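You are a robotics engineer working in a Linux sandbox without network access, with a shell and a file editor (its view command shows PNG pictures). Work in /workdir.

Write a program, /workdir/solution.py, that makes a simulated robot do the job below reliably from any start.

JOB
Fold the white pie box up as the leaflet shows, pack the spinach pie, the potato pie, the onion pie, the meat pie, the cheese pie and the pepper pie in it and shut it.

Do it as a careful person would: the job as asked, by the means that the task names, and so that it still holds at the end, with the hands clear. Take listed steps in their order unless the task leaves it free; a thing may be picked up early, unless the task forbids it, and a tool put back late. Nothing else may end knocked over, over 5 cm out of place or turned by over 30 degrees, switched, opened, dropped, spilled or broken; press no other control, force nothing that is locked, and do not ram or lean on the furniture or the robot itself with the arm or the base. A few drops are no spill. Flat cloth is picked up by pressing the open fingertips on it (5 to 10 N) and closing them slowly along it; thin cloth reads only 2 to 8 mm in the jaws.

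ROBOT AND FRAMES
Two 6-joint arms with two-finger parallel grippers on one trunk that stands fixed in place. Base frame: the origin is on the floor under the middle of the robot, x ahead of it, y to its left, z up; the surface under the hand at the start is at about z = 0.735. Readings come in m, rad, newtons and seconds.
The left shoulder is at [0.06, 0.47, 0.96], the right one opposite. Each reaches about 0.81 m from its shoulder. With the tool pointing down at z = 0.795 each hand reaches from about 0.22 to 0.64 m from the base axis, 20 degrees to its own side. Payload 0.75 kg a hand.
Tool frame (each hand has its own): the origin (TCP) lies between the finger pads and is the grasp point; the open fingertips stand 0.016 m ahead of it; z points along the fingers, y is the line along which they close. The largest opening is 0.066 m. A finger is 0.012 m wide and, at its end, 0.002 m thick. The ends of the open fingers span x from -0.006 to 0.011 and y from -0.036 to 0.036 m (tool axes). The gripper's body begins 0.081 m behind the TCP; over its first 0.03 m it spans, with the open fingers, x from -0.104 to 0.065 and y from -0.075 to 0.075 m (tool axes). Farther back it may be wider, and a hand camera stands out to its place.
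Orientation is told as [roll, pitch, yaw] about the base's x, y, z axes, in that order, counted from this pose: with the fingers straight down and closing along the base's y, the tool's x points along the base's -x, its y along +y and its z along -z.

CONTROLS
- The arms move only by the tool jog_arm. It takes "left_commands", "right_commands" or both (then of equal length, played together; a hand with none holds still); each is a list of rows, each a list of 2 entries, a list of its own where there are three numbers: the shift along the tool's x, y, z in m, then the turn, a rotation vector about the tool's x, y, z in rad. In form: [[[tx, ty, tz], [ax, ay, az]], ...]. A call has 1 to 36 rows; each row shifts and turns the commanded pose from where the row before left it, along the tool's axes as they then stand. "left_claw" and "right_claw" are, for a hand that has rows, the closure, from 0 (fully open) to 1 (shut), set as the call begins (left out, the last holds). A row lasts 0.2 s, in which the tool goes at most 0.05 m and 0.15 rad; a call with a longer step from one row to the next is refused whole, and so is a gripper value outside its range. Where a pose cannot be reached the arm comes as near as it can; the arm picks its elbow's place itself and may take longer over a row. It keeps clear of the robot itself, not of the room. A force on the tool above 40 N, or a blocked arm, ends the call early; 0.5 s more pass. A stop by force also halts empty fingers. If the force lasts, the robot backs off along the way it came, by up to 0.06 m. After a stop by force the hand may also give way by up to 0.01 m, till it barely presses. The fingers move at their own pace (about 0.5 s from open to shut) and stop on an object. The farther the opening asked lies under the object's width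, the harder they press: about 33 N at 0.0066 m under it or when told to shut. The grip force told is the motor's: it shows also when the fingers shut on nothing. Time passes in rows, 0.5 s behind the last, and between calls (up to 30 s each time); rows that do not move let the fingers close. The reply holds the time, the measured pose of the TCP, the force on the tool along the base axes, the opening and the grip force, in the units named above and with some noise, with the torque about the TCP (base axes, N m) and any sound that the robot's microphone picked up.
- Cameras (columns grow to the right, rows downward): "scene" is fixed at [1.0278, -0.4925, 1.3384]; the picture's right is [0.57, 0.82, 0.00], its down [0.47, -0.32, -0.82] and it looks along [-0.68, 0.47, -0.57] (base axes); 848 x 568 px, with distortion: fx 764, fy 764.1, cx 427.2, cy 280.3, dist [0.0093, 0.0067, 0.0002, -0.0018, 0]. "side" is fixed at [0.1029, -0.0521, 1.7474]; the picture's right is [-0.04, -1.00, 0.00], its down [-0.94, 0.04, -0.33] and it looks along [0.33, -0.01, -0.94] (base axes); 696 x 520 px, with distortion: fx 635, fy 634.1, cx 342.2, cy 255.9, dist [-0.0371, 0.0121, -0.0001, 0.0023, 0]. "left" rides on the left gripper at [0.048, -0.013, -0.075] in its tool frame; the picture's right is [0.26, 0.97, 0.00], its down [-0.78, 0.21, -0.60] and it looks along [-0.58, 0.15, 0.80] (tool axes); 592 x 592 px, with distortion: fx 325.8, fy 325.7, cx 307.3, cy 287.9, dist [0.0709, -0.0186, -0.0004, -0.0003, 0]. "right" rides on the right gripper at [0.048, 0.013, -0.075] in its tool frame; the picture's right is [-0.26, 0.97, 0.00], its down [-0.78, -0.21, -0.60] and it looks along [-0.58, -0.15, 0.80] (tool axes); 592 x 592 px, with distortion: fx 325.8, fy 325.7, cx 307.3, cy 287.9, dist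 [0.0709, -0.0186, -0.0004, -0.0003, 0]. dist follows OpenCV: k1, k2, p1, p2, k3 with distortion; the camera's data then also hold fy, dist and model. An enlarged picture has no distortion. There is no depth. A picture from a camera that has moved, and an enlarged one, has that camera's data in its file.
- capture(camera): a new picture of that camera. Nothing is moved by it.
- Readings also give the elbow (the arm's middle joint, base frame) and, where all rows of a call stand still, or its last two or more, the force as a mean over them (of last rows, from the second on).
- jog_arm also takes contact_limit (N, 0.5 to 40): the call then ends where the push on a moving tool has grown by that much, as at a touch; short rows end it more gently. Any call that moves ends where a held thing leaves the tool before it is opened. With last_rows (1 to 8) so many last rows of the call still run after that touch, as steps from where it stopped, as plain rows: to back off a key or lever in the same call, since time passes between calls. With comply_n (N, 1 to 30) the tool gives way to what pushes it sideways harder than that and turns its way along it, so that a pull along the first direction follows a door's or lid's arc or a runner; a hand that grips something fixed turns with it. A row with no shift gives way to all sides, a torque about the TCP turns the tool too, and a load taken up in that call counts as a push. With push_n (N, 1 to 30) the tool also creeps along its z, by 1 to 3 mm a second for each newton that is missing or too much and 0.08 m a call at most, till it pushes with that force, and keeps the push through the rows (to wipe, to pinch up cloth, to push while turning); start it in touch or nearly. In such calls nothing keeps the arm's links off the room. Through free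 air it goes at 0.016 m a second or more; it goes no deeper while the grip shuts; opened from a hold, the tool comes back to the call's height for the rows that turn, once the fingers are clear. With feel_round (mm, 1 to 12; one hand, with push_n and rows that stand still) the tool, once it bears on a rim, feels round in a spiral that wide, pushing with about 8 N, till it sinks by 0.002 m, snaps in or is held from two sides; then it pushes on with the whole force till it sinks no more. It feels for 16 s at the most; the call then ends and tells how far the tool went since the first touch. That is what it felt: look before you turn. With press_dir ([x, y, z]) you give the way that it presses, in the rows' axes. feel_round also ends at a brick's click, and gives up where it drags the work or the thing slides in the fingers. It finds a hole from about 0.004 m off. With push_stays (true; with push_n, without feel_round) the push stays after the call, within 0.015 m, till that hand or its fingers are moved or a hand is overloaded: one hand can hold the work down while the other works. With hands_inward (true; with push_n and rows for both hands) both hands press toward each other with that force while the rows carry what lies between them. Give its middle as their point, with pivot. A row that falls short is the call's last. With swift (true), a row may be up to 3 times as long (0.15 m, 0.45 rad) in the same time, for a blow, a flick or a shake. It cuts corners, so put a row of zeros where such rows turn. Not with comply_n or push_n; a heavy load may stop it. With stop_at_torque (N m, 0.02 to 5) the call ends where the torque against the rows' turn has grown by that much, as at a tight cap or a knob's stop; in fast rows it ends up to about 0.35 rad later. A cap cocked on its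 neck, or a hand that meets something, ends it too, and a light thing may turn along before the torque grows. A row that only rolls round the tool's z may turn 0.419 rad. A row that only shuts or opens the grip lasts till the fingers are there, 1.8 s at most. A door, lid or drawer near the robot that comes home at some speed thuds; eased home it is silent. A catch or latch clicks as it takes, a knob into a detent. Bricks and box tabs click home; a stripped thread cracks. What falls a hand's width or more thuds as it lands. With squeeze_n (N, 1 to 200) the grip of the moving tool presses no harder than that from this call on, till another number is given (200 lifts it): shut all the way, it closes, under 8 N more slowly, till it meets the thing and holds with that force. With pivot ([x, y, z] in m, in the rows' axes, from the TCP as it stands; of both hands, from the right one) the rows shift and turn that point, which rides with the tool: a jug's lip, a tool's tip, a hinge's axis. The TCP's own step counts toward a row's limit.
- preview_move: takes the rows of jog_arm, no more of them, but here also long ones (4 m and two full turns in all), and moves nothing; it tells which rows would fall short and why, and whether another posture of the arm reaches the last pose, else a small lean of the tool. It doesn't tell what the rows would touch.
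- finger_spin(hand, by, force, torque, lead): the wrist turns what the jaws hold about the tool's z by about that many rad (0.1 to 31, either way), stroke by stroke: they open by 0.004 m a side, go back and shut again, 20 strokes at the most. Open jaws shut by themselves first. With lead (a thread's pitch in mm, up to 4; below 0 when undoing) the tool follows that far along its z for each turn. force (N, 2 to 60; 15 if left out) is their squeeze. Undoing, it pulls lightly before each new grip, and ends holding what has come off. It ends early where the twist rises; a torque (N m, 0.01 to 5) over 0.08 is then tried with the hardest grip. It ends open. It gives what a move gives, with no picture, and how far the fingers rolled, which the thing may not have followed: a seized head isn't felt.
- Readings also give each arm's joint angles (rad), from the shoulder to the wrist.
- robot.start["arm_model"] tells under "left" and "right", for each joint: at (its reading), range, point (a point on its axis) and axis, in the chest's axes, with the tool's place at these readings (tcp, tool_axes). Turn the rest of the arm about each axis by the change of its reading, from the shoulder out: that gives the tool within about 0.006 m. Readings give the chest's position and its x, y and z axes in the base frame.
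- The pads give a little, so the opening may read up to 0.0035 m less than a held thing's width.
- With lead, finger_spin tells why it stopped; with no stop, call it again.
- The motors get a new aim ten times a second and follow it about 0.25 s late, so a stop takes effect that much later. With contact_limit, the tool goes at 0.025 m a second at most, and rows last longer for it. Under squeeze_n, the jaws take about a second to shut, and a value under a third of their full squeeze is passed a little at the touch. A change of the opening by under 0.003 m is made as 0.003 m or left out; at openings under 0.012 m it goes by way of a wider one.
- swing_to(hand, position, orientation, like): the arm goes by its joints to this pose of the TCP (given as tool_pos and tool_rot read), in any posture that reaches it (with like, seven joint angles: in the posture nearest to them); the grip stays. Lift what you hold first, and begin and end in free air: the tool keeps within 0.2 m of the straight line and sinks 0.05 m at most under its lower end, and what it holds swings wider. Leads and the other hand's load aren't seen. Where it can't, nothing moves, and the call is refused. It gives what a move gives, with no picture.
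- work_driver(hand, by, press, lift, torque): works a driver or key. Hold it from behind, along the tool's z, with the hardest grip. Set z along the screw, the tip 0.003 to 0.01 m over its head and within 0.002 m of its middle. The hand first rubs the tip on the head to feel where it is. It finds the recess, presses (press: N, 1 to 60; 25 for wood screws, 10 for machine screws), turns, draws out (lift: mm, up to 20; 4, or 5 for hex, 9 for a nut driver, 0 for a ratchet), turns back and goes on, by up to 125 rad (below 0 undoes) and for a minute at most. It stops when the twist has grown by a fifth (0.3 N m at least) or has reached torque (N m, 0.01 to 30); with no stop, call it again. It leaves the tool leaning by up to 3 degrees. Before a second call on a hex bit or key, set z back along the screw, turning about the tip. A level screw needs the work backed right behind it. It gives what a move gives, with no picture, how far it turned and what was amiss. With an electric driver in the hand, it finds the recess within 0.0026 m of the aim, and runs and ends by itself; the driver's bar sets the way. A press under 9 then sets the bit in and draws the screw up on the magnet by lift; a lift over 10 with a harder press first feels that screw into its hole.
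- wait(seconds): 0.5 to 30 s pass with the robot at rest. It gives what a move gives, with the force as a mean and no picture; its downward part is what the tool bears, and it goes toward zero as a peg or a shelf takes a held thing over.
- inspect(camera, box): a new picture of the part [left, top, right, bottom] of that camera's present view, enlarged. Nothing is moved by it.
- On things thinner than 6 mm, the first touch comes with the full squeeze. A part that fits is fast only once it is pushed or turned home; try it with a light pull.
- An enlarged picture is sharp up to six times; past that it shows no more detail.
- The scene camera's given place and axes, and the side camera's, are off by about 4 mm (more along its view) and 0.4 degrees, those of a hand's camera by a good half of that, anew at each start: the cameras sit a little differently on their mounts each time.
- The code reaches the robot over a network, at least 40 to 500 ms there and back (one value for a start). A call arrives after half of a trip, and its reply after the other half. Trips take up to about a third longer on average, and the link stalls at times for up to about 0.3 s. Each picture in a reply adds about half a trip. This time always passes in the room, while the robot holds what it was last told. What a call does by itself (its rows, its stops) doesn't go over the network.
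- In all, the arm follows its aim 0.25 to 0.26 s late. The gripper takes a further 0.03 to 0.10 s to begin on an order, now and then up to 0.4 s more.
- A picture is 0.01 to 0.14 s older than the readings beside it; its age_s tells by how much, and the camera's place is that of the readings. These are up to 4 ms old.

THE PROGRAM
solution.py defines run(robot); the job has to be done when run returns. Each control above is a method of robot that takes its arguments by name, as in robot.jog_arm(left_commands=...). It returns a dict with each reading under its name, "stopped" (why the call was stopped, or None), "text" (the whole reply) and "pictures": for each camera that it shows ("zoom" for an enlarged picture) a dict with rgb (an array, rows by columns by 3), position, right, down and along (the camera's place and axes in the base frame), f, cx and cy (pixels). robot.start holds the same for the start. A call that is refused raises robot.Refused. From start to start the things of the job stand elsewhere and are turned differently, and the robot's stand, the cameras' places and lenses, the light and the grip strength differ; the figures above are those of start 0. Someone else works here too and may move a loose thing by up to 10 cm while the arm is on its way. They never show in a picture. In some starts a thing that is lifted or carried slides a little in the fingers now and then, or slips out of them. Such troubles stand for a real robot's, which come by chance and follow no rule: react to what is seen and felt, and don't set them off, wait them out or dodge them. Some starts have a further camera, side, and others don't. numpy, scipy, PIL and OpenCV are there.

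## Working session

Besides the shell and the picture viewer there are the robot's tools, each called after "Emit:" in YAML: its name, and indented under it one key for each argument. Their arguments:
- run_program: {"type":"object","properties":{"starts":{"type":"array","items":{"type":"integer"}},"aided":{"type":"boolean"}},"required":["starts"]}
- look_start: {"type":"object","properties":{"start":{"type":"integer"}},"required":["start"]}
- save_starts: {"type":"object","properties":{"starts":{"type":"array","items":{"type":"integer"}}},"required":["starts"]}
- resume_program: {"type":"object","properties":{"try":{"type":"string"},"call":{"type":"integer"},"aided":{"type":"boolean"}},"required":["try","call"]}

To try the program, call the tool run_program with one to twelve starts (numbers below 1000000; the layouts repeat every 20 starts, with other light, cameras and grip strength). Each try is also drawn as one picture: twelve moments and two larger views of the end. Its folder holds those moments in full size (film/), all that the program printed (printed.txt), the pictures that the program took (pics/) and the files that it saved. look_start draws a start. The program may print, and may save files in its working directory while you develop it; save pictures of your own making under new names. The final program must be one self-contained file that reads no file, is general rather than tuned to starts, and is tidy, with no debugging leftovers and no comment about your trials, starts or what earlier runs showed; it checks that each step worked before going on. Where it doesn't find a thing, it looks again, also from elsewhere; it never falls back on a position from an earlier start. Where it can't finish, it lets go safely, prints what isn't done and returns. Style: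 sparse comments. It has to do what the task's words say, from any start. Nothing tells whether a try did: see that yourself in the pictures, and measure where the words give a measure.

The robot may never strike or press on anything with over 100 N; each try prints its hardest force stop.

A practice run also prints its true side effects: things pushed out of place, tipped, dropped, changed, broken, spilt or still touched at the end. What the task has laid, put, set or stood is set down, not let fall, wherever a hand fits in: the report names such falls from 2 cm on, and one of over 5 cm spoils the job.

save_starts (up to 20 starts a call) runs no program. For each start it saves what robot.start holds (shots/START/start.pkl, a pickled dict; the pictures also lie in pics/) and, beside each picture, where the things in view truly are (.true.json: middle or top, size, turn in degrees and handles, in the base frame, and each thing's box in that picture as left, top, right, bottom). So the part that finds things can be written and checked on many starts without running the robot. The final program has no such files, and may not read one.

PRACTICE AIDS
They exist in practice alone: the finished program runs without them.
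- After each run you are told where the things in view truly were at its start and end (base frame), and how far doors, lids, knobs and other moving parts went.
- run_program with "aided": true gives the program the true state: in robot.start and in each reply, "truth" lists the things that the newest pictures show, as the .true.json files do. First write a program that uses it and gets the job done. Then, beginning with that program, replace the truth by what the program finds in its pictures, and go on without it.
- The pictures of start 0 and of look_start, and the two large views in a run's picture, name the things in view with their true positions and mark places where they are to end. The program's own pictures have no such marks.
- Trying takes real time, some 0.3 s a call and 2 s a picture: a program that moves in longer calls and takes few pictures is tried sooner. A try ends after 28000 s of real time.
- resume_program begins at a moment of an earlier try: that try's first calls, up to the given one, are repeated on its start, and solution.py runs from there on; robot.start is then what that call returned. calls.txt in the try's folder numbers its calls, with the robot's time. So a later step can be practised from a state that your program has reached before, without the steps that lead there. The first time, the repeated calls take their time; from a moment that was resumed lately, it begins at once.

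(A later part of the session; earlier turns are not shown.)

```bash
cd /workdir && sed -n 500,1000p solution.py
```

```text
    if blur and len(strength):
        strength = cv2.blur(cv2.dilate(strength, np.ones((1, blur // 2 * 2 + 1))), (blur // 2 * 2 + 1, 1))
    return (strength - 0.5) * clear


def search_table(sights, state):
    """The state in which the box, slid and turned on the table, best fits the pictures."""
    moves = np.pad(grid(0, 0.13, 0.005).reshape(-1, 1, 2), ((0, 0), (0, 0), (0, 1)))
    edges, best = [sight.edges() for sight in sights], (-np.inf, state)
    for turn in range(-24, 25, 3):
        turned = {**state, 'yaw': state['yaw'] + turn}
        frames, score = placed(turned), np.zeros(len(moves))
        for sight, table in zip(sights, edges):
            index, _, n, weight = (part[::3] for part in sight.rims(frames))
            px = sight.view.pixels(apply(inv(sight.camera), rim_points(frames, index) + moves))
            column, row = np.moveaxis(np.clip(np.rint(px).astype(int), 0, sight.view.size - 1), -1, 0)
            score += table[(n @ COMPASS[::4].T).argmax(1), row, column] @ weight
        if score.max() > best[0]:
            dx, dy, _ = moves[score.argmax(), 0]
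            best = (score.max(), {**turned, 'x': state['x'] + dx, 'y': state['y'] + dy})
    return best[1]


class Match:
    """Fits the state of the box to its rims in several pictures; spread says how far each value may be off."""

    def __init__(self, sights, state, spread):
        self.sights, self.spread = [copy(sight) for sight in sights], spread
        self.prior = {key: state.get(key, 0.0) for key in (*POSE_KEYS, *FOLDS)}
        self.state = dict(self.prior)
        self.nudges = [np.zeros(6) for _ in sights]
        self.count = self.share = 0.0

    def linearised(self, keys):
        """For each picture its rims, and by how many pixels they move for one spread of each value."""
        frames = placed(self.state)
        steps = [0.01 if self.state[key] >= 0 else -0.01 for key in keys]
        moved = [placed({**self.state, key: self.state[key] + step * self.spread[key]}) for key, step in zip(keys, steps)]
        for sight in self.sights:
            index, px, n, weight = sight.rims(frames)
            J = np.array([((sight.pixels(other, index) - px) * n).sum(1) / step for other, step in zip(moved, steps)])
            yield sight, index, px, n, weight, J.T

    def shift(self, keys, x):
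        for key, value in zip(keys, x):
            self.state[key] += value * self.spread[key]

    def offsets(self, keys):
        return np.array([(self.state[key] - self.prior[key]) / self.spread[key] for key in keys])

    def search_pose(self, keys):
        rng = np.random.default_rng(0)
        for scale in (1.0, 0.5, 0.25):
            trials = np.vstack([np.zeros(len(keys)), rng.normal(0, scale, (1200, len(keys)))])
            score = -((trials + self.offsets(keys)) ** 2).sum(1)
            for sight, _, px, n, weight, J in self.linearised(keys):
                if len(px):
                    usual = scale * np.sqrt((J ** 2).sum(1).mean())
                    reach = int(min(3 * usual, 120)) + 4
                    table = merit(*sight.profiles(px, n, reach), int(usual / 3) + 3)
                    at = np.clip(np.rint(J @ trials.T).astype(int) + reach, 0, 2 * reach)
                    score += weight @ np.take_along_axis(table, at, 1)
            self.shift(keys, trials[score.argmax()])

    def search_fold(self, name):
        among = np.flatnonzero(np.isin(RIM_PANEL, [list(PANELS).index(k) for k in carried_by(name)]))
        step = 1.5 if name in ('back', 'lid') else 3
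        angles = self.prior[name] + np.arange(-2.5 * self.spread[name], 2.5 * self.spread[name] + 0.1, step)
        angles = angles[(angles > -15) & (angles < 130)]
        scores = []
        for angle in angles:
            frames, score = placed({**self.state, name: angle}), -0.5 * ((angle - self.prior[name]) / self.spread[name]) ** 2
            for sight in self.sights:
                _, px, n, weight = sight.rims(frames, among)
                score += weight @ merit(*sight.profiles(px, n, 4), 4)[:, 4]
            scores.append(score)
        self.state[name] = angles[np.argmax(scores)]

    def refine(self, reaches):
        keys = list(self.spread)
        size = len(keys) + 6 * len(self.sights)
        for reach in reaches:
            A, b, w, seen = [], [], [], []
            for k, (sight, index, px, n, weight, J) in enumerate(self.linearised(keys)):
                drop, clear = sight.profiles(px, n, reach + 1)
                at, height = edge_peaks(drop * (1 - 0.4 * np.abs(np.linspace(-1, 1, 2 * reach + 3))), np.arange(-reach - 1, reach + 2))
                found, frames = height > 0.07, placed(self.state)
                rows = np.zeros((len(px), size))
                rows[:, :len(keys)] = J
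                for i, e in enumerate(np.diag(sight.slack)):
                    rows[:, len(keys) + 6 * k + i] = ((sight.pixels(frames, index, 0.01 * e) - px) * n).sum(1) * 100
                A.append(rows[found]), b.append(at[found]), w.append((weight * np.minimum(height / 0.2, 1))[found])
                seen.append((weight * clear[:, reach + 1], found & (np.abs(at) < 2)))
            A, b, w = np.vstack(A), np.concatenate(b), np.concatenate(w) * 0.25
            start, x = np.concatenate([self.offsets(keys)] + self.nudges), np.zeros(size)
            for scale in (reach, reach / 2, reach / 3, reach / 4):
                W = w / (1 + ((A @ x - b) / max(scale, 0.8)) ** 2) ** 2
                x = np.linalg.solve(A.T @ (A * W[:, None]) + np.eye(size), A.T @ (W * b) - start)
            self.shift(keys, x)
            for sight, nudge, d in zip(self.sights, self.nudges, x[len(keys):].reshape(-1, 6)):
                nudge += d
                sight.camera = sight.camera @ pose(d[:3] * sight.slack[:3], rotv(d[3:] * sight.slack[3:]))
        weight, found = (np.concatenate(part) for part in zip(*seen))
        self.count, self.share = weight.sum(), weight @ found / (weight.sum() + 10)

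    def unless(self, other):
        """This match, unless clearly more of the other's rim points show in the pictures."""
        return other if other.share > self.share + 0.04 else self

    def fit(self):
        self.search_pose([key for key in POSE_KEYS if key in self.spread])
        loose = [name for name in FOLDS if self.spread.get(name, 0) > 5]
        if loose:
            self.refine((4,))
        for name in loose:
            self.search_fold(name)
        self.refine((7, 5, 4, 3))
        return self


PIE_FOOT = TABLE + 0.004
# By the number of corners: the radius through their centres, the middle and half the height of the outline,
# and its seeming middle on varnished wood, which mirrors the pie.
PIE_SHAPES = {3: (0.0146, 0.008, 0.004, -0.009), 4: (0.0135, 0.011, 0.008, 0.002)}
PIE_ROUND = 0.012
# Each pie's corners and its filling, in logarithms: the least and the usual red over green, and half the least green over blue.
PIES = {'spinach': (3, (0.0, 0.39, 0.3)), 'potato': (3, (0.25, 0.4, 0.37)), 'onion': (3, (0.43, 0.5, 0.09)),
        'meat': (4, (0.21, 0.43, 0.1)), 'cheese': (4, (0.15, 0.18, 0.18)), 'pepper': (4, (0.67, 1.03, 0.28))}
Pie = namedtuple('Pie', 'name corners place foot yaw score counter')


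def pie_reach(corners, yaw, directions):
    """How far a pie with a side along yaw reaches from its middle in the given directions."""
    angles = np.radians(yaw + 90 + (np.arange(corners) + 0.5) * 360 / corners)
    return PIE_SHAPES[corners][0] * (directions @ np.array([np.cos(angles), np.sin(angles)])).max(-1) + PIE_ROUND


def distinct(pies):
    kept = []
    for pie in sorted(pies, key=lambda pie: -pie.score):
        if all(np.linalg.norm(pie.place - other.place) > 0.033 for other in kept):
            kept.append(pie)
    return kept


class Counter:
    """A hand's picture, read for pies."""

    def __init__(self, view, camera):
        self.view, self.camera = view, camera
        self.rgb = cv2.GaussianBlur(view.rgb.astype(np.float32), (0, 0), 1) + 8
        self.dark = 0.31 * np.percentile(self.rgb[..., 0], 90)

    def colours(self, xy, height=0.009):
        """Logarithms of red, green and blue over the given places, and where these show."""
        Q = apply(inv(self.camera), np.concatenate([xy, np.full(xy.shape[:-1] + (1,), PIE_FOOT + height)], -1))
        px = self.view.pixels(Q)
        rgb = sample(self.rgb, px)
        r, g, b = np.moveaxis(np.log(rgb), -1, 0)
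        return r, g, b, self.view.within(px) & (Q[..., 2] > 0.03) & (rgb[..., 0] > self.dark)

    def clutter(self, xy):
        """Which share of these places shows anything but tray or card."""
        r, _, b, shown = self.colours(xy)
        return np.mean(np.where(shown, r - b > 0.9, 0.1))

    def outline(self, near, slant):
        """The shape, turn and place at which an outline best parts yellow crust from what lies round it."""
        _, g, b, shown = self.colours(grid(near, 0.052, 0.001))
        rim = shown & (np.abs(np.linalg.norm(grid(0, 0.052, 0.001), axis=2) - 0.038) < 0.007)
        grounds = np.percentile((g - b)[rim], [25, 65]) if rim.any() else [0]
        fields = [(np.clip((g - b - ground) / 0.2 - 1.2, -1, 1) * shown).astype(np.float32) for ground in grounds]
        best, cells = (-9.0,), grid(0, 0.04, 0.001) @ COMPASS.T
        for corners, (_, _, smear, _) in PIE_SHAPES.items():
            for yaw in range(0, 360 // corners, 5):
                beyond = (cells - pie_reach(corners, yaw, COMPASS) - smear * np.abs(COMPASS @ slant)).max(2)
                inner, outer = (np.clip(s * beyond / 0.001, 0, 1) * (np.abs(beyond) < 0.004) for s in (-1, 1))
                kernel = (inner / inner.sum() - outer / outer.sum()).astype(np.float32) / 2
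                for field in fields:
                    _, contrast, _, at = cv2.minMaxLoc(cv2.matchTemplate(field, kernel, cv2.TM_CCORR))
                    best = max(best, (contrast, corners, yaw, at))
        return *best[:3], near + np.array(best[3]) * 0.001 - 0.012

    def fit(self, near):
        slant = (near - self.camera[:2, 3]) / (self.camera[2, 3] - PIE_FOOT)
        contrast, corners, yaw, middle = self.outline(near, slant)
        _, height, smear, mirrored = PIE_SHAPES[corners]
        reach = pie_reach(corners, yaw, COMPASS) + smear * np.abs(COMPASS @ slant)
        edge = (reach / np.maximum(COMPASS @ COMPASS.T, 1e-6)).min(1)
        r, g, b, shown = self.colours(middle + (edge + np.array([[-0.004], [-0.002], [0.003], [0.006]]))[..., None] * COMPASS)
        closed = np.where(shown.all(0), np.clip(((g - b)[:2].max(0) - (g - b)[2:].min(0)) / 0.2, 0, 1), 0.4).mean()
        on_wood = np.mean(((r - b > 0.8) & shown)[3]) > 0.6
        place = middle - slant * ((mirrored if on_wood else height) - 0.009)
        r, g, b, shown = self.colours(grid(place, 0.009, 0.001), 0.012 if on_wood else 0.016)
        filling = np.r_[np.percentile(r - g, [4, 50]), np.percentile(g - b, 4) / 2]
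        name = min(PIES, key=lambda name: (PIES[name][0] != corners, np.linalg.norm(filling - PIES[name][1])))
        score = contrast * closed * (1 if shown.all() and np.linalg.norm(slant) < 1 else 0.8)
        return Pie(name, corners, place, TABLE if on_wood else PIE_FOOT, yaw, score, self)

    def pies(self, centre, half, least):
        """The pies within half of a place, the clearest first."""
        xy, radius = grid(centre, half, 0.003), np.linalg.norm(grid(0, 0.039, 0.003), axis=2)
        _, g, b, shown = self.colours(xy)

        def mean(ring):
            total, weight = (cv2.filter2D(image.astype(np.float32), -1, ring / ring.sum(), borderType=cv2.BORDER_CONSTANT)
                             for image in ((g - b) * shown, shown))
            return np.where(weight > 0.4, total / np.maximum(weight, 0.4), np.nan)
        likely = np.nan_to_num(mean((radius > 0.016) & (radius < 0.025)) - mean((radius > 0.031) & (radius < 0.038)))
        found = []
        for _ in range(14):
            _, score, _, (i, j) = cv2.minMaxLoc(likely)
            if score < 0.1:
                break
            found.append(self.fit(xy[j, i]))
            likely[np.linalg.norm(xy - xy[j, i], axis=2) < 0.025] = 0
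        return distinct([pie for pie in found if pie.score > least])


STIFFNESS = np.array([140.0, 265.0, 260.0, 55.0, 80.0, 10.0])
# The opening below which the fingers have lost what they held.
EMPTY = {'card': 0.0008, 'front': 0.009, 'pie': 0.028}
# By how much a joint trails its aim: a bias, its friction, and the growth of both with the hand's reach.
LAG = np.array([[0, 2.3, 0, 0], [-8, 20, -48, 26], [0, 6.7, 0, 0], [0, 3, 0, 0], [0, 3.8, 0, 0], [0, 3, 0, 0]]) / 1000
LAG_SPREAD = np.array([[1.5, 0.6, 0, 0], [5, 1.5, 20, 4], [4, 0.7, 15, 0], [8, 0.5, 0, 0], [4, 0.6, 0, 0], [8, 0.5, 0, 0]]) / 1000


class Trouble(Exception):
    pass


def need(condition, otherwise):
    if not condition:
        raise Trouble(otherwise)


def claw_for(opening):
    return float(np.clip(1 - opening / 0.066, 0, 1))


class Arm:
    """One arm: its command, what it reads, where it truly is, and the friction by which it trails."""

    def __init__(self, name, start):
        self.name = name
        self.chain = Chain(start['arm_model'][name], np.array(start['chest position']))
        self.offset, self.base, self.hand = np.zeros(6), np.eye(4), np.eye(4)
        self.lag, self.lag_cov = LAG.copy(), np.array([np.diag(s) ** 2 for s in LAG_SPREAD])
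        self.heading, self.load = np.zeros(6), None
        self.take(start)
        self.cmd, self.q_cmd, self.q_goal = self.read.copy(), self.q.copy(), self.q.copy()
        self.mount = inv(self.read) @ View(start['pictures'][name]).T

    def take(self, reply):
        self.read = pose(reply[self.name + '_tool_pos'],
                         Rot.from_euler('xyz', reply[self.name + '_tool_rot']).as_matrix() @ DOWN)
        self.angles = np.array(reply[self.name + '_joint angles'])[self.chain.keep]
        self.q = self.chain.ik(self.read, self.angles)[0]
        self.opening = reply[self.name + '_opening']

    def commanded(self, T, q, stopped):
        """Notes the command that a call has left standing."""
        self.cmd, self.q_cmd = (self.read.copy(), self.q.copy()) if stopped else (T, q)

    def true(self, q):
        return self.base @ self.chain.fk(q + self.offset) @ self.hand

    @property
    def at(self):
        return self.true(self.q)

    @property
    def goal(self):
        return self.true(self.q_goal)

    @property
    def camera(self):
        return self.at @ self.mount

    def set_errors(self, x):
        self.offset, self.base, self.hand = x[:6], pose(x[6:9], rotv(x[9:12])), pose(x[12:15], rotv(x[15:18]))

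    def solve(self, T, q):
        q, miss = self.chain.ik(inv(self.base) @ T @ inv(self.hand), q + self.offset)
        return q - self.offset, miss

    def posture(self, T):
        """Joint angles for a pose with the elbow up and the wrist bent down; None if there are none."""
        for twist, roll in product((0.0, 1.4, -1.4), (0.0, 2.0, -2.0)):
            q, miss = self.solve(T, np.array([0.7, 0.6, 1.4, twist, 1.0, roll]))
            if miss < 0.001 and q[4] > 0:
                return q
        return None

    def joints(self, path):
        """Joint angles along a path of true poses."""
        out, q = [], self.q_goal
        for T in path:
            q, miss = self.solve(T, q)
            need(miss < 0.004, f'the {self.name} hand cannot reach {T[:3, 3].round(3).tolist()}')
            out.append(q)
        return out

    def aims(self, qs, forces):
        """Joint aims that lead each moving joint by its friction, and by the force that the fingertips are to give."""
        out = []
        for q, force in zip(qs, forces):
            self.heading = np.clip(self.heading + (q - self.q_goal) / 0.001, -1, 1)
            self.q_goal = q
            T, J = self.chain.jac(q)
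            give = J.T @ np.r_[force, np.cross(T[:3, 2] * TIP, force)] / STIFFNESS
            if force[2] < -1:
                self.heading[1:3] = np.sign(give[1:3])
            out.append(q + (self.lag * self.lag_terms(J)).sum(1) + give)
        return out

    def lag_terms(self, J):
        reach = -J[2, 1] - 0.48
        return np.c_[np.ones(6), self.heading, np.full(6, reach), self.heading * reach]

    def learn(self, moved):
        """Updates the friction estimate after a move through free air."""
        for j, h in enumerate(self.lag_terms(self.chain.jac(self.q)[1])):
            P = self.lag_cov[j] + np.diag([LAG_SPREAD[j, 0] * 0.35, 0, 0, 0]) ** 2
            noise = 0.002 if abs(moved[j]) > 0.003 else 0.002 + self.lag[j, 1]
            gain = P @ h / (h @ P @ h + noise ** 2)
            self.lag[j] += gain * np.clip(self.q_cmd[j] - self.q[j] - h @ self.lag[j], -0.03, 0.03)
            self.lag_cov[j] = P - np.outer(gain, h @ P)


def padded(items, count):
    return items + [items[-1]] * (count - len(items))


class Rig:
    """Both arms, moved in true poses."""

    def __init__(self, robot):
        self.robot = robot
        self.left, self.right = Arm('left', robot.start), Arm('right', robot.start)
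        self.arms = (self.left, self.right)
        self.reply, self.clicks = robot.start, 0

    def take(self, reply):
        self.reply = reply
        self.clicks += reply['text'].count('click')
        for arm in self.arms:
            if arm.name + '_tool_pos' in reply:
                arm.take(reply)

    def play(self, joints, claws=None, forces=None, free=True, rest=1, **options):
        """Plays lists of joint angles, one a row, for one arm or both."""
        count = max(len(qs) for qs in joints.values()) + rest
        aims, before = {}, {arm: arm.q for arm in joints}
        for arm, qs in joints.items():
            push = list(np.reshape((forces or {}).get(arm, np.zeros(3)), (-1, 3)))
            aims[arm] = arm.aims(padded(qs, count), padded(push, count))
        options.update({arm.name + '_claw': float(c) for arm, c in (claws or {}).items()})
        waiting = [{arm: aims[arm][i] for arm in joints} for i in range(count)]
        for _ in range(20):
            waiting, options = self.send(waiting, options), {}
            if not waiting:
                break
        if free and not forces:
            for arm in joints:
                arm.learn(arm.q - before[arm])

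    def send(self, waiting, options):
        """Sends one call's worth of joint aims and gives back those that are still to be played."""
        last, steps = {arm: arm.q_cmd for arm in waiting[0]}, []
        for aim_ in waiting:
            jumps = [inv(arm.chain.fk(last[arm])) @ arm.chain.fk(q) for arm, q in aim_.items()]
            parts = max(len(line(np.eye(4), D, 0.043, 0.13)) for D in jumps)
            steps += [{arm: last[arm] + (q - last[arm]) * (k + 1) / parts for arm, q in aim_.items()} for k in range(parts)]
            last = aim_
        rows, poses = {}, {}
        for arm in last:
            poses[arm] = [arm.cmd] + [arm.chain.fk(step[arm]) for step in steps[:36]]
            moves = [inv(A) @ B for A, B in zip(poses[arm], poses[arm][1:])]
            rows[arm.name + '_commands'] = [[D[:3, 3].tolist(), logr(D[:3, :3]).tolist()] for D in moves]
        try:
            self.take(self.robot.jog_arm(**rows, **options))
        except self.robot.Refused as refusal:
            self.halt(last, Trouble(f'a move was refused: {refusal}'))
        stopped = str(self.reply['stopped'] or '')
        for arm in last:
            arm.commanded(poses[arm][-1], steps[:36][-1][arm], stopped)
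        if 'left the tool' in stopped and self.right.load in ('front', 'pie'):
            self.take(self.robot.wait(seconds=1))
        for arm in self.arms:
            if arm.load and arm.opening < EMPTY[arm.load]:
                lost, arm.load = arm.load, None
                self.halt(last, Trouble(f'the {lost} slipped out of the {arm.name} hand'))
        if not stopped:
            return steps[36:]
        if 'left the tool' not in stopped:
            self.halt(last, Trouble('a hand ran into something'))
        row = re.search(r'row (\d+)', stopped)
        return steps[min(int(row.group(1)) if row else 1, len(steps)) - 1:]

    def halt(self, arms, trouble):
        for arm in arms:
            arm.q_goal = arm.q.copy()
        raise trouble

    def follow(self, paths, **options):
        return self.play({arm: arm.joints(path) for arm, path in paths.items()}, **options)

    def go(self, arm, *stops, step=0.03, claw=None, force=None, **options):
        """Moves one hand in straight lines through the given poses."""
        path, T = [], arm.goal
        for stop in stops:
            path += line(T, stop, step, min(0.12, step * 8))
            T = stop
        return self.follow({arm: path}, claws=None if claw is None else {arm: claw},
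                           forces=None if force is None else {arm: force}, **options)

    def swing(self, goals, claws=None, rest=1):
        """Moves hands to poses by their joints; for free air."""
        ends = {arm: arm.posture(T) for arm, T in goals.items()}
        for arm, q in ends.items():
            need(q is not None, f'the {arm.name} hand cannot reach {goals[arm][:3, 3].round(3).tolist()}')
        n = max(int(np.max(np.abs(q - arm.q_goal) / [0.06, 0.06, 0.08, 0.12, 0.12, 0.12])) + 1 for arm, q in ends.items())
        return self.play({arm: list(np.linspace(arm.q_goal, q, n + 1)[1:]) for arm, q in ends.items()}, claws, rest=rest)

    def bend_elbow(self, arm):
        """Bends a straight elbow, which rows could bend either way. The shoulder turns along, or friction would read as a blow."""
        for _ in range(3):
            bend = min(0.55 - arm.angles[2], (arm.read[2, 3] - 0.8) / 0.48)
            if bend > 0.06:
                q = arm.angles + np.array([0, 0.25, 1, 0, -1.25, 0]) * bend
                T = arm.chain.fk(q)
                with suppress(self.robot.Refused):
                    self.take(self.robot.swing_to(hand=arm.name, position=T[:3, 3].tolist(), like=np.insert(q, 2, 0).tolist(),
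                                                  orientation=Rot.from_matrix(T[:3, :3] @ DOWN).as_euler('xyz').tolist()))
                    arm.commanded(T, q, self.reply['stopped'])
                    arm.q_goal = arm.q_cmd.copy()

    def settle(self, arm, T, within=0.0012, tries=3):
        for _ in range(tries):
            if apart(arm.at, T) < within:
                break
            arm.q_goal = arm.q.copy()
            self.go(arm, T, step=0.01)

    def grip(self, arm, claw, rows=3, **options):
        return self.play({arm: [arm.q_goal] * rows}, claws={arm: claw}, free=False, rest=0, **options)

    def shut(self, arm, **options):
        """Shuts the fingers and waits till they stand; gives their opening."""
        for _ in range(6):
            before = arm.opening
            self.grip(arm, 1, **options)
            if abs(arm.opening - before) < 0.0007:
                break
        return arm.opening

    def picture(self, name):
        self.take(self.robot.capture(camera=name))
        return View(self.reply['pictures'][name])


ERROR_SPREAD = np.array([0.03, 0.03, 0.03, 0.07, 0.07, 0.07] + [0.006] * 3 + [0.008] * 3 + [0.0004] * 3 + [0.004] * 3)


def flat_pose(x, y, yaw):
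    return pose([x, y, TABLE + CARD / 2], rotv(EZ * yaw))


def place_of(T):
    return dict(x=T[0, 3], y=T[1, 3], yaw=np.degrees(np.arctan2(T[1, 0], T[0, 0])))


class Survey:
    """Finds the arms' errors, and the blank's place, from the hands' pictures of the flat blank."""

    def __init__(self, arms, blank):
        self.arms, self.blank, self.shots = arms, blank, []
        self.errors = np.zeros((len(arms), len(ERROR_SPREAD)))
        for arm, errors in zip(arms, self.errors):
            arm.set_errors(errors)

    def add(self, arm, view, guess):
        """Takes a picture in if the outline fits it."""
        C, (P, target, n), share = fit_flat(view, inv(arm.camera) @ guess)
        if share < 0.85 or len(P) < 80:
            return False

        def misfit(x):
            return ((view.pixels(apply(C @ pose(x[:3], rotv(x[3:])), P)) - target) * n).sum(1)
        J = np.array([misfit(1e-5 * e) - misfit(-1e-5 * e) for e in np.eye(6)]).T / 2e-5
        centre = apply(inv(C), np.zeros(3))
        A = np.block([[np.eye(3), np.cross(np.eye(3), centre).T * -1], [np.zeros((3, 3)), np.eye(3)]])
        cov = np.linalg.inv(J.T @ J + np.eye(6)) + A @ np.diag([0.0005] * 3 + [0.002] * 3) ** 2 @ A.T
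        self.shots.append((arm, arm.q.copy(), C, np.linalg.cholesky(np.linalg.inv(cov)).T))
        return True

    def solve(self):
        """Sets the arms' errors; gives how badly each picture agrees, in its own spreads."""
        x, y, yaw = place_of(self.blank).values()
        start = np.r_[self.errors.ravel(), x, y, np.radians(yaw)]
```

```bash
cd /workdir && sed -n 1000,1480p solution.py
```

```text
        start = np.r_[self.errors.ravel(), x, y, np.radians(yaw)]

        def misfit(values):
            self.errors, self.blank = values[:-3].reshape(len(self.arms), -1), flat_pose(*values[-3:])
            for arm, errors in zip(self.arms, self.errors):
                arm.set_errors(errors * ERROR_SPREAD)
            out = [values[:-3], values[-3:] - start[-3:]]
            for arm, q, C, weight in self.shots:
                D = inv(arm.true(q) @ arm.mount @ C) @ self.blank
                out.append(weight @ np.r_[D[:3, 3], logr(D[:3, :3])])
            return np.concatenate(out)
        fit = least_squares(misfit, start, loss='soft_l1', f_scale=2.5, x_scale='jac', max_nfev=15)
        return np.sqrt((misfit(fit.x)[len(start):].reshape(-1, 6) ** 2).mean(1))

    def weed(self, arm):
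        """Leaves out the pictures that disagree with the rest; gives how many of an arm's remain."""
        while self.shots:
            misfits = self.solve()
            if misfits.max() < 2:
                break
            del self.shots[misfits.argmax()]
        return sum(shot[0] is arm for shot in self.shots)


FINGER = np.array([0.0031, 0.0, TIP])
PARK = {'left': pose([0.33, 0.36, 0.98], aim(-40, 0)), 'right': pose([0.33, -0.33, 0.98], aim(40, 0))}
# Where the left hand looks at the flat blank from: x and y beside its middle, z, heading, lean and roll.
SURVEY = ((-0.09, 0.02, 0.95, -15, 5, 0), (-0.06, 0.07, 0.88, -10, 15, 0), (-0.02, 0.02, 0.86, -50, 20, -100),
          (0.03, -0.03, 0.87, -70, 25, -160), (0.05, 0.0, 0.86, -70, 30, -30), (-0.02, 0.0, 0.86, -90, 25, 0),
          (-0.06, 0.08, 0.87, -125, 20, 20))
RESTING = dict(x=0.007, y=0.007, yaw=2, roll=0.5, pitch=1.5, rise=0.0007)
CARRIED = dict(x=0.016, y=0.008, yaw=2, roll=3, pitch=3.5, rise=0.003)
# Where a lid that does not stay down may come to rest.
SPRUNG = (dict(back=55, lid=53, lip=60), dict(back=55, lid=28, lip=65), dict(back=42, lid=0, lip=70))
LEVEL = dict(roll=0.0, pitch=0.0, rise=0.0)
SIDES, EARS, HEELS, WINGS = ([(kind, 1), (kind, -1)] for kind in ('side', 'ear', 'heel', 'wing'))


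def finger_points(opening, length=0.06):
    """Points on the edges of both fingers, in the tool's frame."""
    t = np.arange(0, length, 0.002)
    return np.vstack([np.c_[x, s * y, TIP - t] for s in (-1, 1) for x in (-0.0016 - 0.357 * t, 0.0079 + 0.2 * t)
                      for y in (opening / 2 + 0.096 * t, opening / 2 + 0.002 + 0.44 * t)])


def lowest_point(R, opening):
    """The middle of the fingertips' lowest edge."""
    P = finger_points(opening, 0.001)
    height = P @ R[2]
    return P[height < height.min() + 0.0005].mean(0)


def spreads(state, loose):
    """How far each value of a state may be off; folds that lie hidden in the box are left out."""
    hidden = [name for name in (*EARS, 'top', 'inner') if state['inner'] > 60 and name not in loose]
    if state['back'] + state['lid'] > 150:
        hidden += WINGS + HEELS + ['lip']
    tilted = abs(state['roll']) > 10 or abs(state['pitch']) > 5
    return {**(CARRIED if tilted else RESTING), **{name: loose.get(name, 2) for name in FOLDS if name not in hidden}}


class Job:
    """What the robot knows of the box, and the ways in which it looks at it and handles it."""

    def __init__(self, robot):
        self.rig = Rig(robot)
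        self.left, self.right = self.rig.arms
        self.fixed = {name: View(p) for name, p in robot.start['pictures'].items() if name in ('scene', 'side')}
        self.corrections, self.held = {}, {}
        self.state = dict.fromkeys((*POSE_KEYS, *FOLDS), 0.0)

    @property
    def box(self):
        return placed(self.state)['floor']

    def park(self, *arms):
        self.rig.swing({arm: PARK[arm.name] for arm in arms})

    def find_flat(self):
        """Looks for the flat blank with the fixed cameras and, from place to place, with the left hand's."""
        rig, arm = self.rig, self.left
        views = [(view, view.T) for view in map(rig.picture, self.fixed)]
        rig.bend_elbow(arm)
        rig.bend_elbow(self.right)
        rig.swing({self.right: PARK['right']}, claws={self.right: 0})
        for x, y in ((0.33, 0.08), (0.3, 0.2), (0.4, 0.0)):
            rig.swing({arm: pose([x, y, 0.98], aim(-15, 5))}, claws={arm: 0}, rest=2)
            view = rig.picture(arm.name)
            views.append((view, view.T))
            for guess in (find_blank(views), find_blank(views[-1:])):
                _, (P, _, _), share = fit_flat(view, inv(view.T) @ guess)
                if share > 0.8 and len(P) > 80:
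                    return guess
        raise Trouble('the flat box was not found')

    def calibrate(self):
        rig, survey = self.rig, Survey(self.rig.arms, self.find_flat())
        x0, y0 = min(survey.blank[0, 3], 0.45), survey.blank[1, 3]
        stops = {arm: [pose([x0 + x, middle + y * s, z], aim(heading * s, lean, roll * s)) for x, y, z, heading, lean, roll in SURVEY]
                 for arm, s, middle in ((self.left, 1, y0), (self.right, -1, min(y0 - 0.04, 0.0)))}
        for arm in rig.arms:
            views = []
            for T in stops[arm]:
                if arm.posture(T) is not None:
                    rig.swing({arm: T}, rest=2)
                    view = rig.picture(arm.name)
                    if not views:
                        arm.mount = fit_mount([view], inv(arm.read) @ view.T, arm.opening)
                    if survey.add(arm, view, survey.blank) or survey.add(arm, view, find_blank([(view, arm.camera)])):
                        views.append(view)
                        survey.solve()
            need(survey.weed(arm) >= 4, f'the {arm.name} hand could not make out the flat box')
            arm.mount = fit_mount(views, arm.mount, arm.opening)
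            self.park(arm)
        self.state.update(place_of(survey.blank))
        views = {name: self.enlarged(name) for name in self.fixed}
        rig.swing({self.left: stops[self.left][0]}, rest=2)
        steady = survey.add(self.left, rig.picture('left'), survey.blank) and survey.solve().max() < 3
        need(steady, 'the flat box moved while it was measured')
        self.state.update(place_of(survey.blank))
        for name, view in views.items():
            self.calibrate_fixed(name, view)

    def calibrate_fixed(self, name, view):
        if view is None:
            return
        match = Match([Sight(view, view.T, (0.004, 0.007))], self.state, dict(x=0.008, y=0.008, yaw=1))
        match.search_pose(['x', 'y', 'yaw'])
        match.refine((7, 4))
        camera = self.box @ inv(placed(match.state)['floor']) @ match.sights[0].camera
        match = Match([Sight(view, camera, (0.004, 0.007))], self.state, dict(x=1e-5))
        match.refine((4, 3, 3))
        if match.count > 60 and match.share > 0.6:
            self.corrections[name] = match.sights[0].camera @ inv(view.T)

    def enlarged(self, name):
        """A fixed camera's picture of the box alone, or None where that is out of its view."""
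        view = self.fixed[name]
        px = view.pixels(apply(inv(view.T), np.vstack([apply(F, CORNERS[panel]) for panel, F in placed(self.state).items()])))
        low, high = np.maximum(px.min(0) - 25, 0), np.minimum(px.max(0) + 25, view.size)
        if (high - low).min() < 60:
            return None
        return View(self.rig.robot.inspect(camera=name, box=[int(a) for a in (*low, *high)])['pictures']['zoom'])

    def fixed_sights(self, take):
        views = {name: take(name) for name in self.corrections}
        return [Sight(view, self.corrections[name] @ view.T, (0.002, 0.003)) for name, view in views.items() if view]

    def look(self, arm, loose=None):
        """Measures the box with a hand's camera and the fixed ones; loose gives the spread of folds that are in doubt."""
        state = self.state if self.held else {**self.state, **LEVEL}
        spread = spreads(state, loose or {})
        wider = {key: value if key in (*POSE_KEYS, 'top', 'inner') else max(value, 12) for key, value in spread.items()}
        own = Sight(self.rig.picture(arm.name), arm.camera, (0.0005, 0.001))
        sights = [own] + self.fixed_sights(self.enlarged)
        match = Match(sights, state, spread).fit()
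        if match.share < 0.85:
            match = match.unless(Match(sights, state, wider).fit())
        if match.share < 0.85 and 'lid' in (loose or {}):
            guesses = [{**state, **guess} for guess in SPRUNG]
            others = [Match(sights, guess, spreads(guess, dict(back=8, lid=10, lip=15))).fit() for guess in guesses]
            other = max(others, key=lambda other: other.share)
            match = match.unless(other) if other.share > 0.78 else match
        if match.share < 0.72:
            sights = [own] + self.fixed_sights(self.rig.picture)
            match = match.unless(Match(sights, search_table(sights, state), wider).fit())
        need(match.share > 0.55, 'the box is not to be seen as it should be')
        self.state = match.state

    def approach(self, arm, target, loose=None, claw=0):
        """Brings a hand to a pose that goes with the box and looks from there, again if the box lies elsewhere."""
        for _ in range(3):
            T = target()
            self.rig.swing({arm: T}, claws={arm: claw})
            self.look(arm, loose)
            if apart(target(), T) < 0.025:
                break

    def overlook(self, arm, v, loose=None):
        """Looks down on the box, v mm along its middle line."""
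        R, spot = aim(-20 if arm is self.left else 45, 8), apply(arm.mount, unit([0, -0.27, 1]) * 0.33)
        self.approach(arm, lambda: self.tip(0, v, 0, self.box[:3, :3].T @ R, spot), loose)

    def tip(self, u, v, z, R, point=FINGER):
        """The tool pose that puts a point of the fingers at (u, v) on the box and z over the table, in mm."""
        R = self.box[:3, :3] @ R
        return pose(apply(self.box, [u / 1000, v / 1000, z / 1000 - CARD / 2]) - R @ point, R)

    def clasp(self, name, along, radius, skew=0.0, flip=1):
        """A tool pose on a panel: the fingers on both faces, pointing at its crease from radius mm."""
        R = rotv(EZ * np.radians(skew)) @ np.c_[-flip * EY, flip * EZ, -EX]
        return crease(name, along) @ pose(EX * radius / 1000 - R @ FINGER, R)

    def against(self, name, state, R, along, radius, opening=0.0, level=False, finger=1):
        """The tool pose in which a fingertip, radius mm from a panel's crease, touches its outer face."""
        F = placed(state)[name]
        spot = apply(F @ crease(name, along), EX * radius / 1000)
        T = pose(spot - R @ (FINGER + finger * EY * opening / 2), R)
        fingers = finger_points(opening)
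        fingers = fingers[finger * fingers[:, 1] >= 0] if opening else fingers
        way = F[:3, 2] * [1, 1, not level]
        for _ in range(3):
            P = apply(inv(F) @ T, fingers)
            depth = P[_inside(PANELS[name][2], P[:, :2], 0.001), 2].max(initial=-0.004) + CARD / 2
            T = pose(-way * depth / (way @ way)) @ T
        return T

    def take(self, arm, name, local, angle=-90, opening=0.04, standoff=0.055, look=True):
        """Grips a panel by its faces, which lifts it to the given angle if it lies below that."""
        def stops():
            F = placed(self.state)[name]
            end = placed({**self.state, name: max(angle, self.state[name])})[name] @ local
            astride = pose(apply(F @ local, FINGER) - apply(end, FINGER)) @ end
            away = F[:3, :3] @ local[:3, 2] * -standoff
            return pose(away) @ astride, pose(away * 0.8) @ astride, astride, end
        rig = self.rig
        for _ in range(3 if look else 1):
            if look:
                self.approach(arm, lambda: stops()[0], claw=claw_for(opening))
            else:
                rig.swing({arm: stops()[0]}, claws={arm: claw_for(opening)})
            rig.go(arm, *stops()[1:3], step=0.015)
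            rig.go(arm, stops()[3], claw=1, squeeze_n=200, free=False, rest=2)
            if arm.opening > 0.004:
                rig.shut(arm)
            if EMPTY['card'] < arm.opening < 0.0045:
                self.state[name], self.held[arm], arm.load = max(angle, self.state[name]), (name, local), 'card'
                return
            rig.grip(arm, claw_for(opening))
            rig.go(arm, stops()[0], step=0.018, free=False)
        raise Trouble(f'the {arm.name} hand got no hold of the card')

    def move(self, *changes, pace=1.0):
        """Takes the box through the given states; each hand that holds a panel goes with it."""
        paths, states = {arm: [] for arm in self.held}, [self.state]
        for change in changes:
            start, frames = states[-1], placed(states[-1])
            now = {arm: inv(frames[panel]) @ (paths[arm][-1] if paths[arm] else arm.goal)
                   for arm, (panel, _) in self.held.items()}

            def hands(s):
                frames = placed(between(start, change, s))
                return {arm: frames[panel] @ blend(now[arm], local, s) for arm, (panel, local) in self.held.items()}
            probes = [hands(s) for s in np.linspace(0, 1, 5)]
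            count = max(sum(len(line(a[arm], b[arm], 0.003, 0.022)) for a, b in zip(probes, probes[1:])) for arm in paths)
            for s in np.linspace(0, 1, int(np.ceil(count / 5 / pace)) + 1)[1:]:
                states.append(between(start, change, s))
                for arm, T in hands(s).items():
                    paths[arm].append(T)
        joints = {arm: arm.joints(path) for arm, path in paths.items()}
        try:
            self.rig.play(joints, free=False)
            self.state = states[-1]
        except Trouble:
            self.state = states[1 + np.argmin(sum(np.abs(np.array(qs) - arm.q).sum(1) for arm, qs in joints.items()))]
            raise

    def let_go(self, arm, opening=0.03, standoff=0.055):
        del self.held[arm]
        arm.load = None
        self.rig.grip(arm, claw_for(opening), rows=2)
        self.rig.go(arm, back(arm.goal, standoff), step=0.018)

    def press(self, spots, force, opening=0.03):
        """Sets fingertips on the flat card, at (u, v, tool axes) for each hand, and presses."""
        rig = self.rig
        at = {arm: self.tip(u, v, 3, self.box[:3, :3].T @ R, lowest_point(R, opening)) for arm, (u, v, R) in spots.items()}
        rig.swing({arm: up(T, 0.075) for arm, T in at.items()}, claws={arm: claw_for(opening) for arm in at})
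        rig.follow({arm: line(arm.goal, up(T, 0.012), 0.022) + line(up(T, 0.012), T, 0.005) for arm, T in at.items()}, free=False)
        rig.follow({arm: [T] * 2 for arm, T in at.items()}, forces={arm: -EZ * force for arm in at})

    def lift(self, *arms):
        self.rig.follow({arm: line(arm.goal, up(arm.goal, 0.08), 0.022) for arm in arms}, free=False)

    def stand_clear(self):
        """Lays the box down, lets go of it and parks both hands."""
        rig = self.rig
        self.held = {arm: hold for arm, hold in self.held.items() if arm.load}
        if self.held:
            with suppress(Trouble):
                self.move(LEVEL)
        self.held = {}
        for arm in rig.arms:
            arm.load = None
        for arm in sorted(rig.arms, key=lambda arm: -arm.at[2, 3]):
            with suppress(Trouble):
                rig.grip(arm, claw_for(arm.opening + 0.015), squeeze_n=200)
            for away in (back, back, up, up, up, up, up):
                if arm.goal[2, 3] < 0.93:
                    with suppress(Trouble):
                        rig.go(arm, away(arm.goal, 0.028), step=0.014, free=False, rest=0)
        for arm in rig.arms:
            with suppress(Trouble):
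                self.park(arm)


STATION = dict(x=0.41, y=0.055, yaw=0.0, **LEVEL)
WALL = ('side', -1)
# A crease keeps this share of the angle that it is folded to.
KEPT = 0.575
HANGING, STRAIGHT = dict(back=5.5, lid=5.5, lip=2), dict(back=0, lid=0, lip=0)


class Folding(Job):
    """The leaflet's steps up to the rolled front."""

    def drag(self, x, y):
        """Slides the flat blank square to a new place under the fingertips of both hands."""
        spots = {self.right: (-40, -130, aim(50, 15)), self.left: (30, 170, aim(-35, 10))}
        self.press(spots, 7)
        local = {arm: apply(inv(self.box), arm.goal[:3, 3]) for arm in spots}
        goal = flat_pose(x, y, 0)
        way = line(self.box, goal, 0.014, 0.045)
        pull = 3 * unit(goal[:3, 3] - self.box[:3, 3] + 1e-9) - 7 * EZ
        self.rig.follow({arm: [pose(apply(B, local[arm]), spots[arm][2]) for B in way] for arm in spots},
                        forces={arm: pull for arm in spots})
        self.state.update(place_of(goal))
        self.lift(*spots)

    def find_table_edge(self):
        arm = self.left
        for x, y in ((0.36, 0.33), (0.33, 0.41), (0.4, 0.27)):
            self.rig.swing({arm: pose([x, y, 0.95], aim(10, 5))}, claws={arm: 0})
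            edge = table_edge(self.rig.picture(arm.name), arm.camera)
            if edge is not None:
                return edge
        raise Trouble('the edge of the table was not found')

    def take_lip(self):
        """Slides the lip out over the edge of the table, where the left hand can grip it."""
        rig, arm = self.rig, self.left
        y = self.find_table_edge() - 0.322
        self.overlook(arm, 100)
        for _ in range(4):
            self.drag(STATION['x'], y)
            self.park(self.right)
            self.approach(arm, lambda: self.tip(0, 270, 130, aim(-90, 10)), claw=0)
            if abs(self.state['x'] - STATION['x']) < 0.025 and abs(self.state['y'] - y) < 0.005 and abs(self.state['yaw']) < 3.5:
                break
        else:
            raise Trouble('the box would not slide to the edge of the table')
        rig.swing({arm: self.tip(0, 390, 90, aim(-90, 65, -90))}, claws={arm: claw_for(0.04)}, rest=0)
        self.take(arm, 'lip', self.clasp('lip', 0, 11, flip=-1), angle=12, look=False)
        self.move(HANGING)

    def raise_far_side(self):
        arm, name, tilted = self.right, ('side', 1), {**STATION, **STRAIGHT}
        self.move(dict(STATION, x=0.43, roll=15), dict(tilted, x=0.425, roll=30), dict(x=0.345, roll=75))
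        self.take(arm, name, self.clasp(name, -70, 22, -17, 1), angle=12, opening=0.052)
        self.move({**tilted, name: 60, 'x': 0.35, 'roll': 75}, {name: 146, 'x': 0.413, 'roll': 40})
        self.rig.robot.wait(seconds=4)
        self.move({name: 146 * KEPT, 'x': 0.373, 'roll': 62})
        self.let_go(arm)
        self.rig.swing({arm: pose([0.33, -0.2, 0.98], aim(40, 10))})
        self.move(dict(x=0.425, roll=30), {**STATION, **HANGING, 'x': 0.42})

    def raise_near_side(self):
        arm, tilted = self.right, {**STATION, **STRAIGHT, 'x': 0.42}
        self.move(dict(tilted, roll=-30), dict(roll=-58))
        self.take(arm, WALL, self.clasp(WALL, -74, 27, 20, -1), angle=12, opening=0.052)
        self.move({**tilted, WALL: 60, 'roll': -30}, {**STATION, **HANGING, WALL: 110, 'x': 0.39}, {WALL: 144, 'x': 0.375})
        self.rig.robot.wait(seconds=4)
        self.move({**STATION, WALL: 146 * KEPT})

    def raise_sides(self):
        left, right = self.left, self.right
        low = [name for name in SIDES if self.state[name] < 65]
        if low:
            self.take_lip()
            if ('side', 1) in low:
                self.raise_far_side()
            if WALL in low:
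                self.raise_near_side()
            self.let_go(left, 0.02, 0.06)
            self.state.update(STRAIGHT)
            self.lift(left)
            if right in self.held:
                self.let_go(right)
            self.park(right)
            self.overlook(left, 50, dict.fromkeys(low, 30))
        need(min(self.state[name] for name in SIDES) > 65, 'a side does not stand')

    def take_wall(self, arm, opening=0.04):
        """Grips the near side as a handle for the box."""
        local = self.clasp(WALL, 52, 18, -28, 1) if arm is self.left else self.clasp(WALL, 62, 18, 25, -1)
        self.take(arm, WALL, local, angle=82, opening=opening)

    def fetch(self, arm, x, y):
        """Brings the box back by its near side if it has strayed from a place."""
        if np.hypot(self.state['x'] - x, self.state['y'] - y) > 0.03 or abs(self.state['yaw']) > 9:
            self.take_wall(arm, 0.03)
            self.move(dict(STATION, x=x, y=y))
            self.let_go(arm, 0.025)
            self.overlook(arm, 30, {WALL: 8})

    def push_ear(self, arm, name, R, to, radius):
        """A fingertip folds an ear past upright, so that it springs back to upright."""
        rig, side, path = self.rig, ('side', name[1]), []
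        for angle in np.linspace(self.state[name] - 18, to, 18):
            state = {**self.state, name: angle, side: self.state[side] - 4 * max(0, angle - 90) / 75}
            path.append(self.against(name, state, self.box[:3, :3] @ R, name[1] * 108.5, radius, level=True))
        rig.swing({arm: up(path[0], 0.06)}, claws={arm: 1}, rest=0)
        rig.go(arm, path[0], step=0.02, rest=0)
        rig.follow({arm: path}, free=False)
        rig.robot.wait(seconds=4)
        rig.follow({arm: path[:-10:-1] + line(path[-9], up(path[-9], 0.06), 0.02)}, free=False)
        self.state[name] = to * KEPT

    def square(self, arm, name, R):
        """Pushes a side that leans out back upright."""
        end = self.against(name, {**self.state, name: 97}, self.box[:3, :3] @ R, -70, 22, level=True)
        start = pose(self.box[:3, 0] * name[1] * 0.028) @ end
        self.rig.go(arm, up(start, 0.05), start, step=0.025, rest=0)
        self.rig.go(arm, end, step=0.006, free=False)
        self.rig.go(arm, start, up(start, 0.05), step=0.02, free=False, rest=0)
        self.state[name] = 82

    def fold_heels(self):
        left, right = self.left, self.right
        self.fetch(left, STATION['x'], STATION['y'])
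        low = [name for name in HEELS if self.state[name] < 80]
        if low:
            self.rig.swing({left: self.tip(20, 170, 110, aim(-60, 22))}, rest=0)
            self.press({right: (0, -30, aim(88, 38))}, 9, 0.066)
            for name in low:
                self.approach(left, lambda: self.tip(20 * name[1], 170, 110, aim(-60, 15)), {**dict.fromkeys(SIDES, 6), ('heel', 1): 6})
                self.push_ear(left, name, aim(-60 if name[1] > 0 else -85, 22), 165, 33)
            self.lift(right)
            self.park(right)
            self.state[WALL] -= 10 * (('heel', -1) in low)
            self.overlook(left, 50, {**dict.fromkeys(SIDES, 10), **dict.fromkeys(low, 30)})
        need(min(self.state[name] for name in HEELS) > 80, 'a back ear is not folded in')

    def fold_ears(self):
        left, right = self.left, self.right
        self.fetch(left, STATION['x'], STATION['y'])
        low = [name for name in EARS if self.state[name] < 70]
        if low:
            self.press({left: (0, 35, aim(-90, 35))}, 9, 0.066)
            for name in low:
                self.approach(right, lambda: self.tip(0, -160, 110, aim(65, 15)), {**dict.fromkeys(SIDES, 6), ('ear', 1): 6})
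                if name[1] > 0:
                    self.push_ear(right, name, aim(70, 28), 142, 37)
                    self.square(right, ('side', 1), aim(70, 28))
                else:
                    self.push_ear(right, name, aim(85, 20), 142, 35)
                    self.state[WALL] = max(self.state[WALL], 75)
            self.lift(left)
            self.park(left)
            self.overlook(right, -40, {**dict.fromkeys(SIDES, 8), **dict.fromkeys(low, 30)})
        need(min(self.state[name] for name in EARS) > 70, 'a front ear is not folded in')

    def raise_front(self):
        """The left hand tips the box by its near side, so that the right one can grip the front and fold it up."""
        right, station = self.right, dict(STATION, y=0.08)
        self.move({**station, 'roll': -25, WALL: 88})
        self.take(right, 'inner', self.clasp('inner', -50, 17, 5, 1), angle=35, standoff=0.045)
        self.move({**station, WALL: 91, 'front': 50, 'top': 0, 'inner': 5}, dict(front=88, inner=0))
        self.rig.robot.wait(seconds=3)
        self.move(dict(front=55))
        self.let_go(right, 0.03, 0.04)
        self.state.update(front=42, inner=5)

    def roll_front(self):
        """One finger pushes the front upright and over; then both fingers come down astride it."""
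        rig, arm, left = self.rig, self.right, self.left
        fresh = self.state['top'] + self.state['inner'] < 40

        def push(front, bend, lean, radius):
            R = self.box[:3, :3] @ aim(90, lean, 90)
            if fresh:
                return self.against('inner', {**self.state, 'front': front, 'top': bend * 0.75, 'inner': bend * 0.25}, R, -45, radius, 0.04)
            return self.against('front', {**self.state, 'front': front}, R, -45, radius + 13, 0.04)
        rig.follow({left: [left.goal] * 2}, forces={left: -8 * EZ})
        front = self.state['front'] + 10
        start = pose(self.box[:3, :3] @ [0, -0.015, 0]) @ push(front - 6, 0, 40, 21)
        rig.go(arm, pose([0, -0.02, 0.05]) @ start, start, claw=claw_for(0.04))
        path = [push(angle, 0, 40 - 5 * s, 21 + 2 * s) for angle, s in np.linspace((front, 0), (90, 1), 7)]
        path += [push(90, bend, 35 - bend / 3, 23 + bend / 60) for bend in (15, 30, 45, 60) if fresh]
        rig.follow({arm: path + line(path[-1], self.tip(-48, -85, 50 if fresh else 36, aim(0, 3)), 0.006, 0.08)}, free=False)
        rig.go(arm, self.tip(-48, -86, 9, aim(0, 18)), step=0.006, free=False)
```

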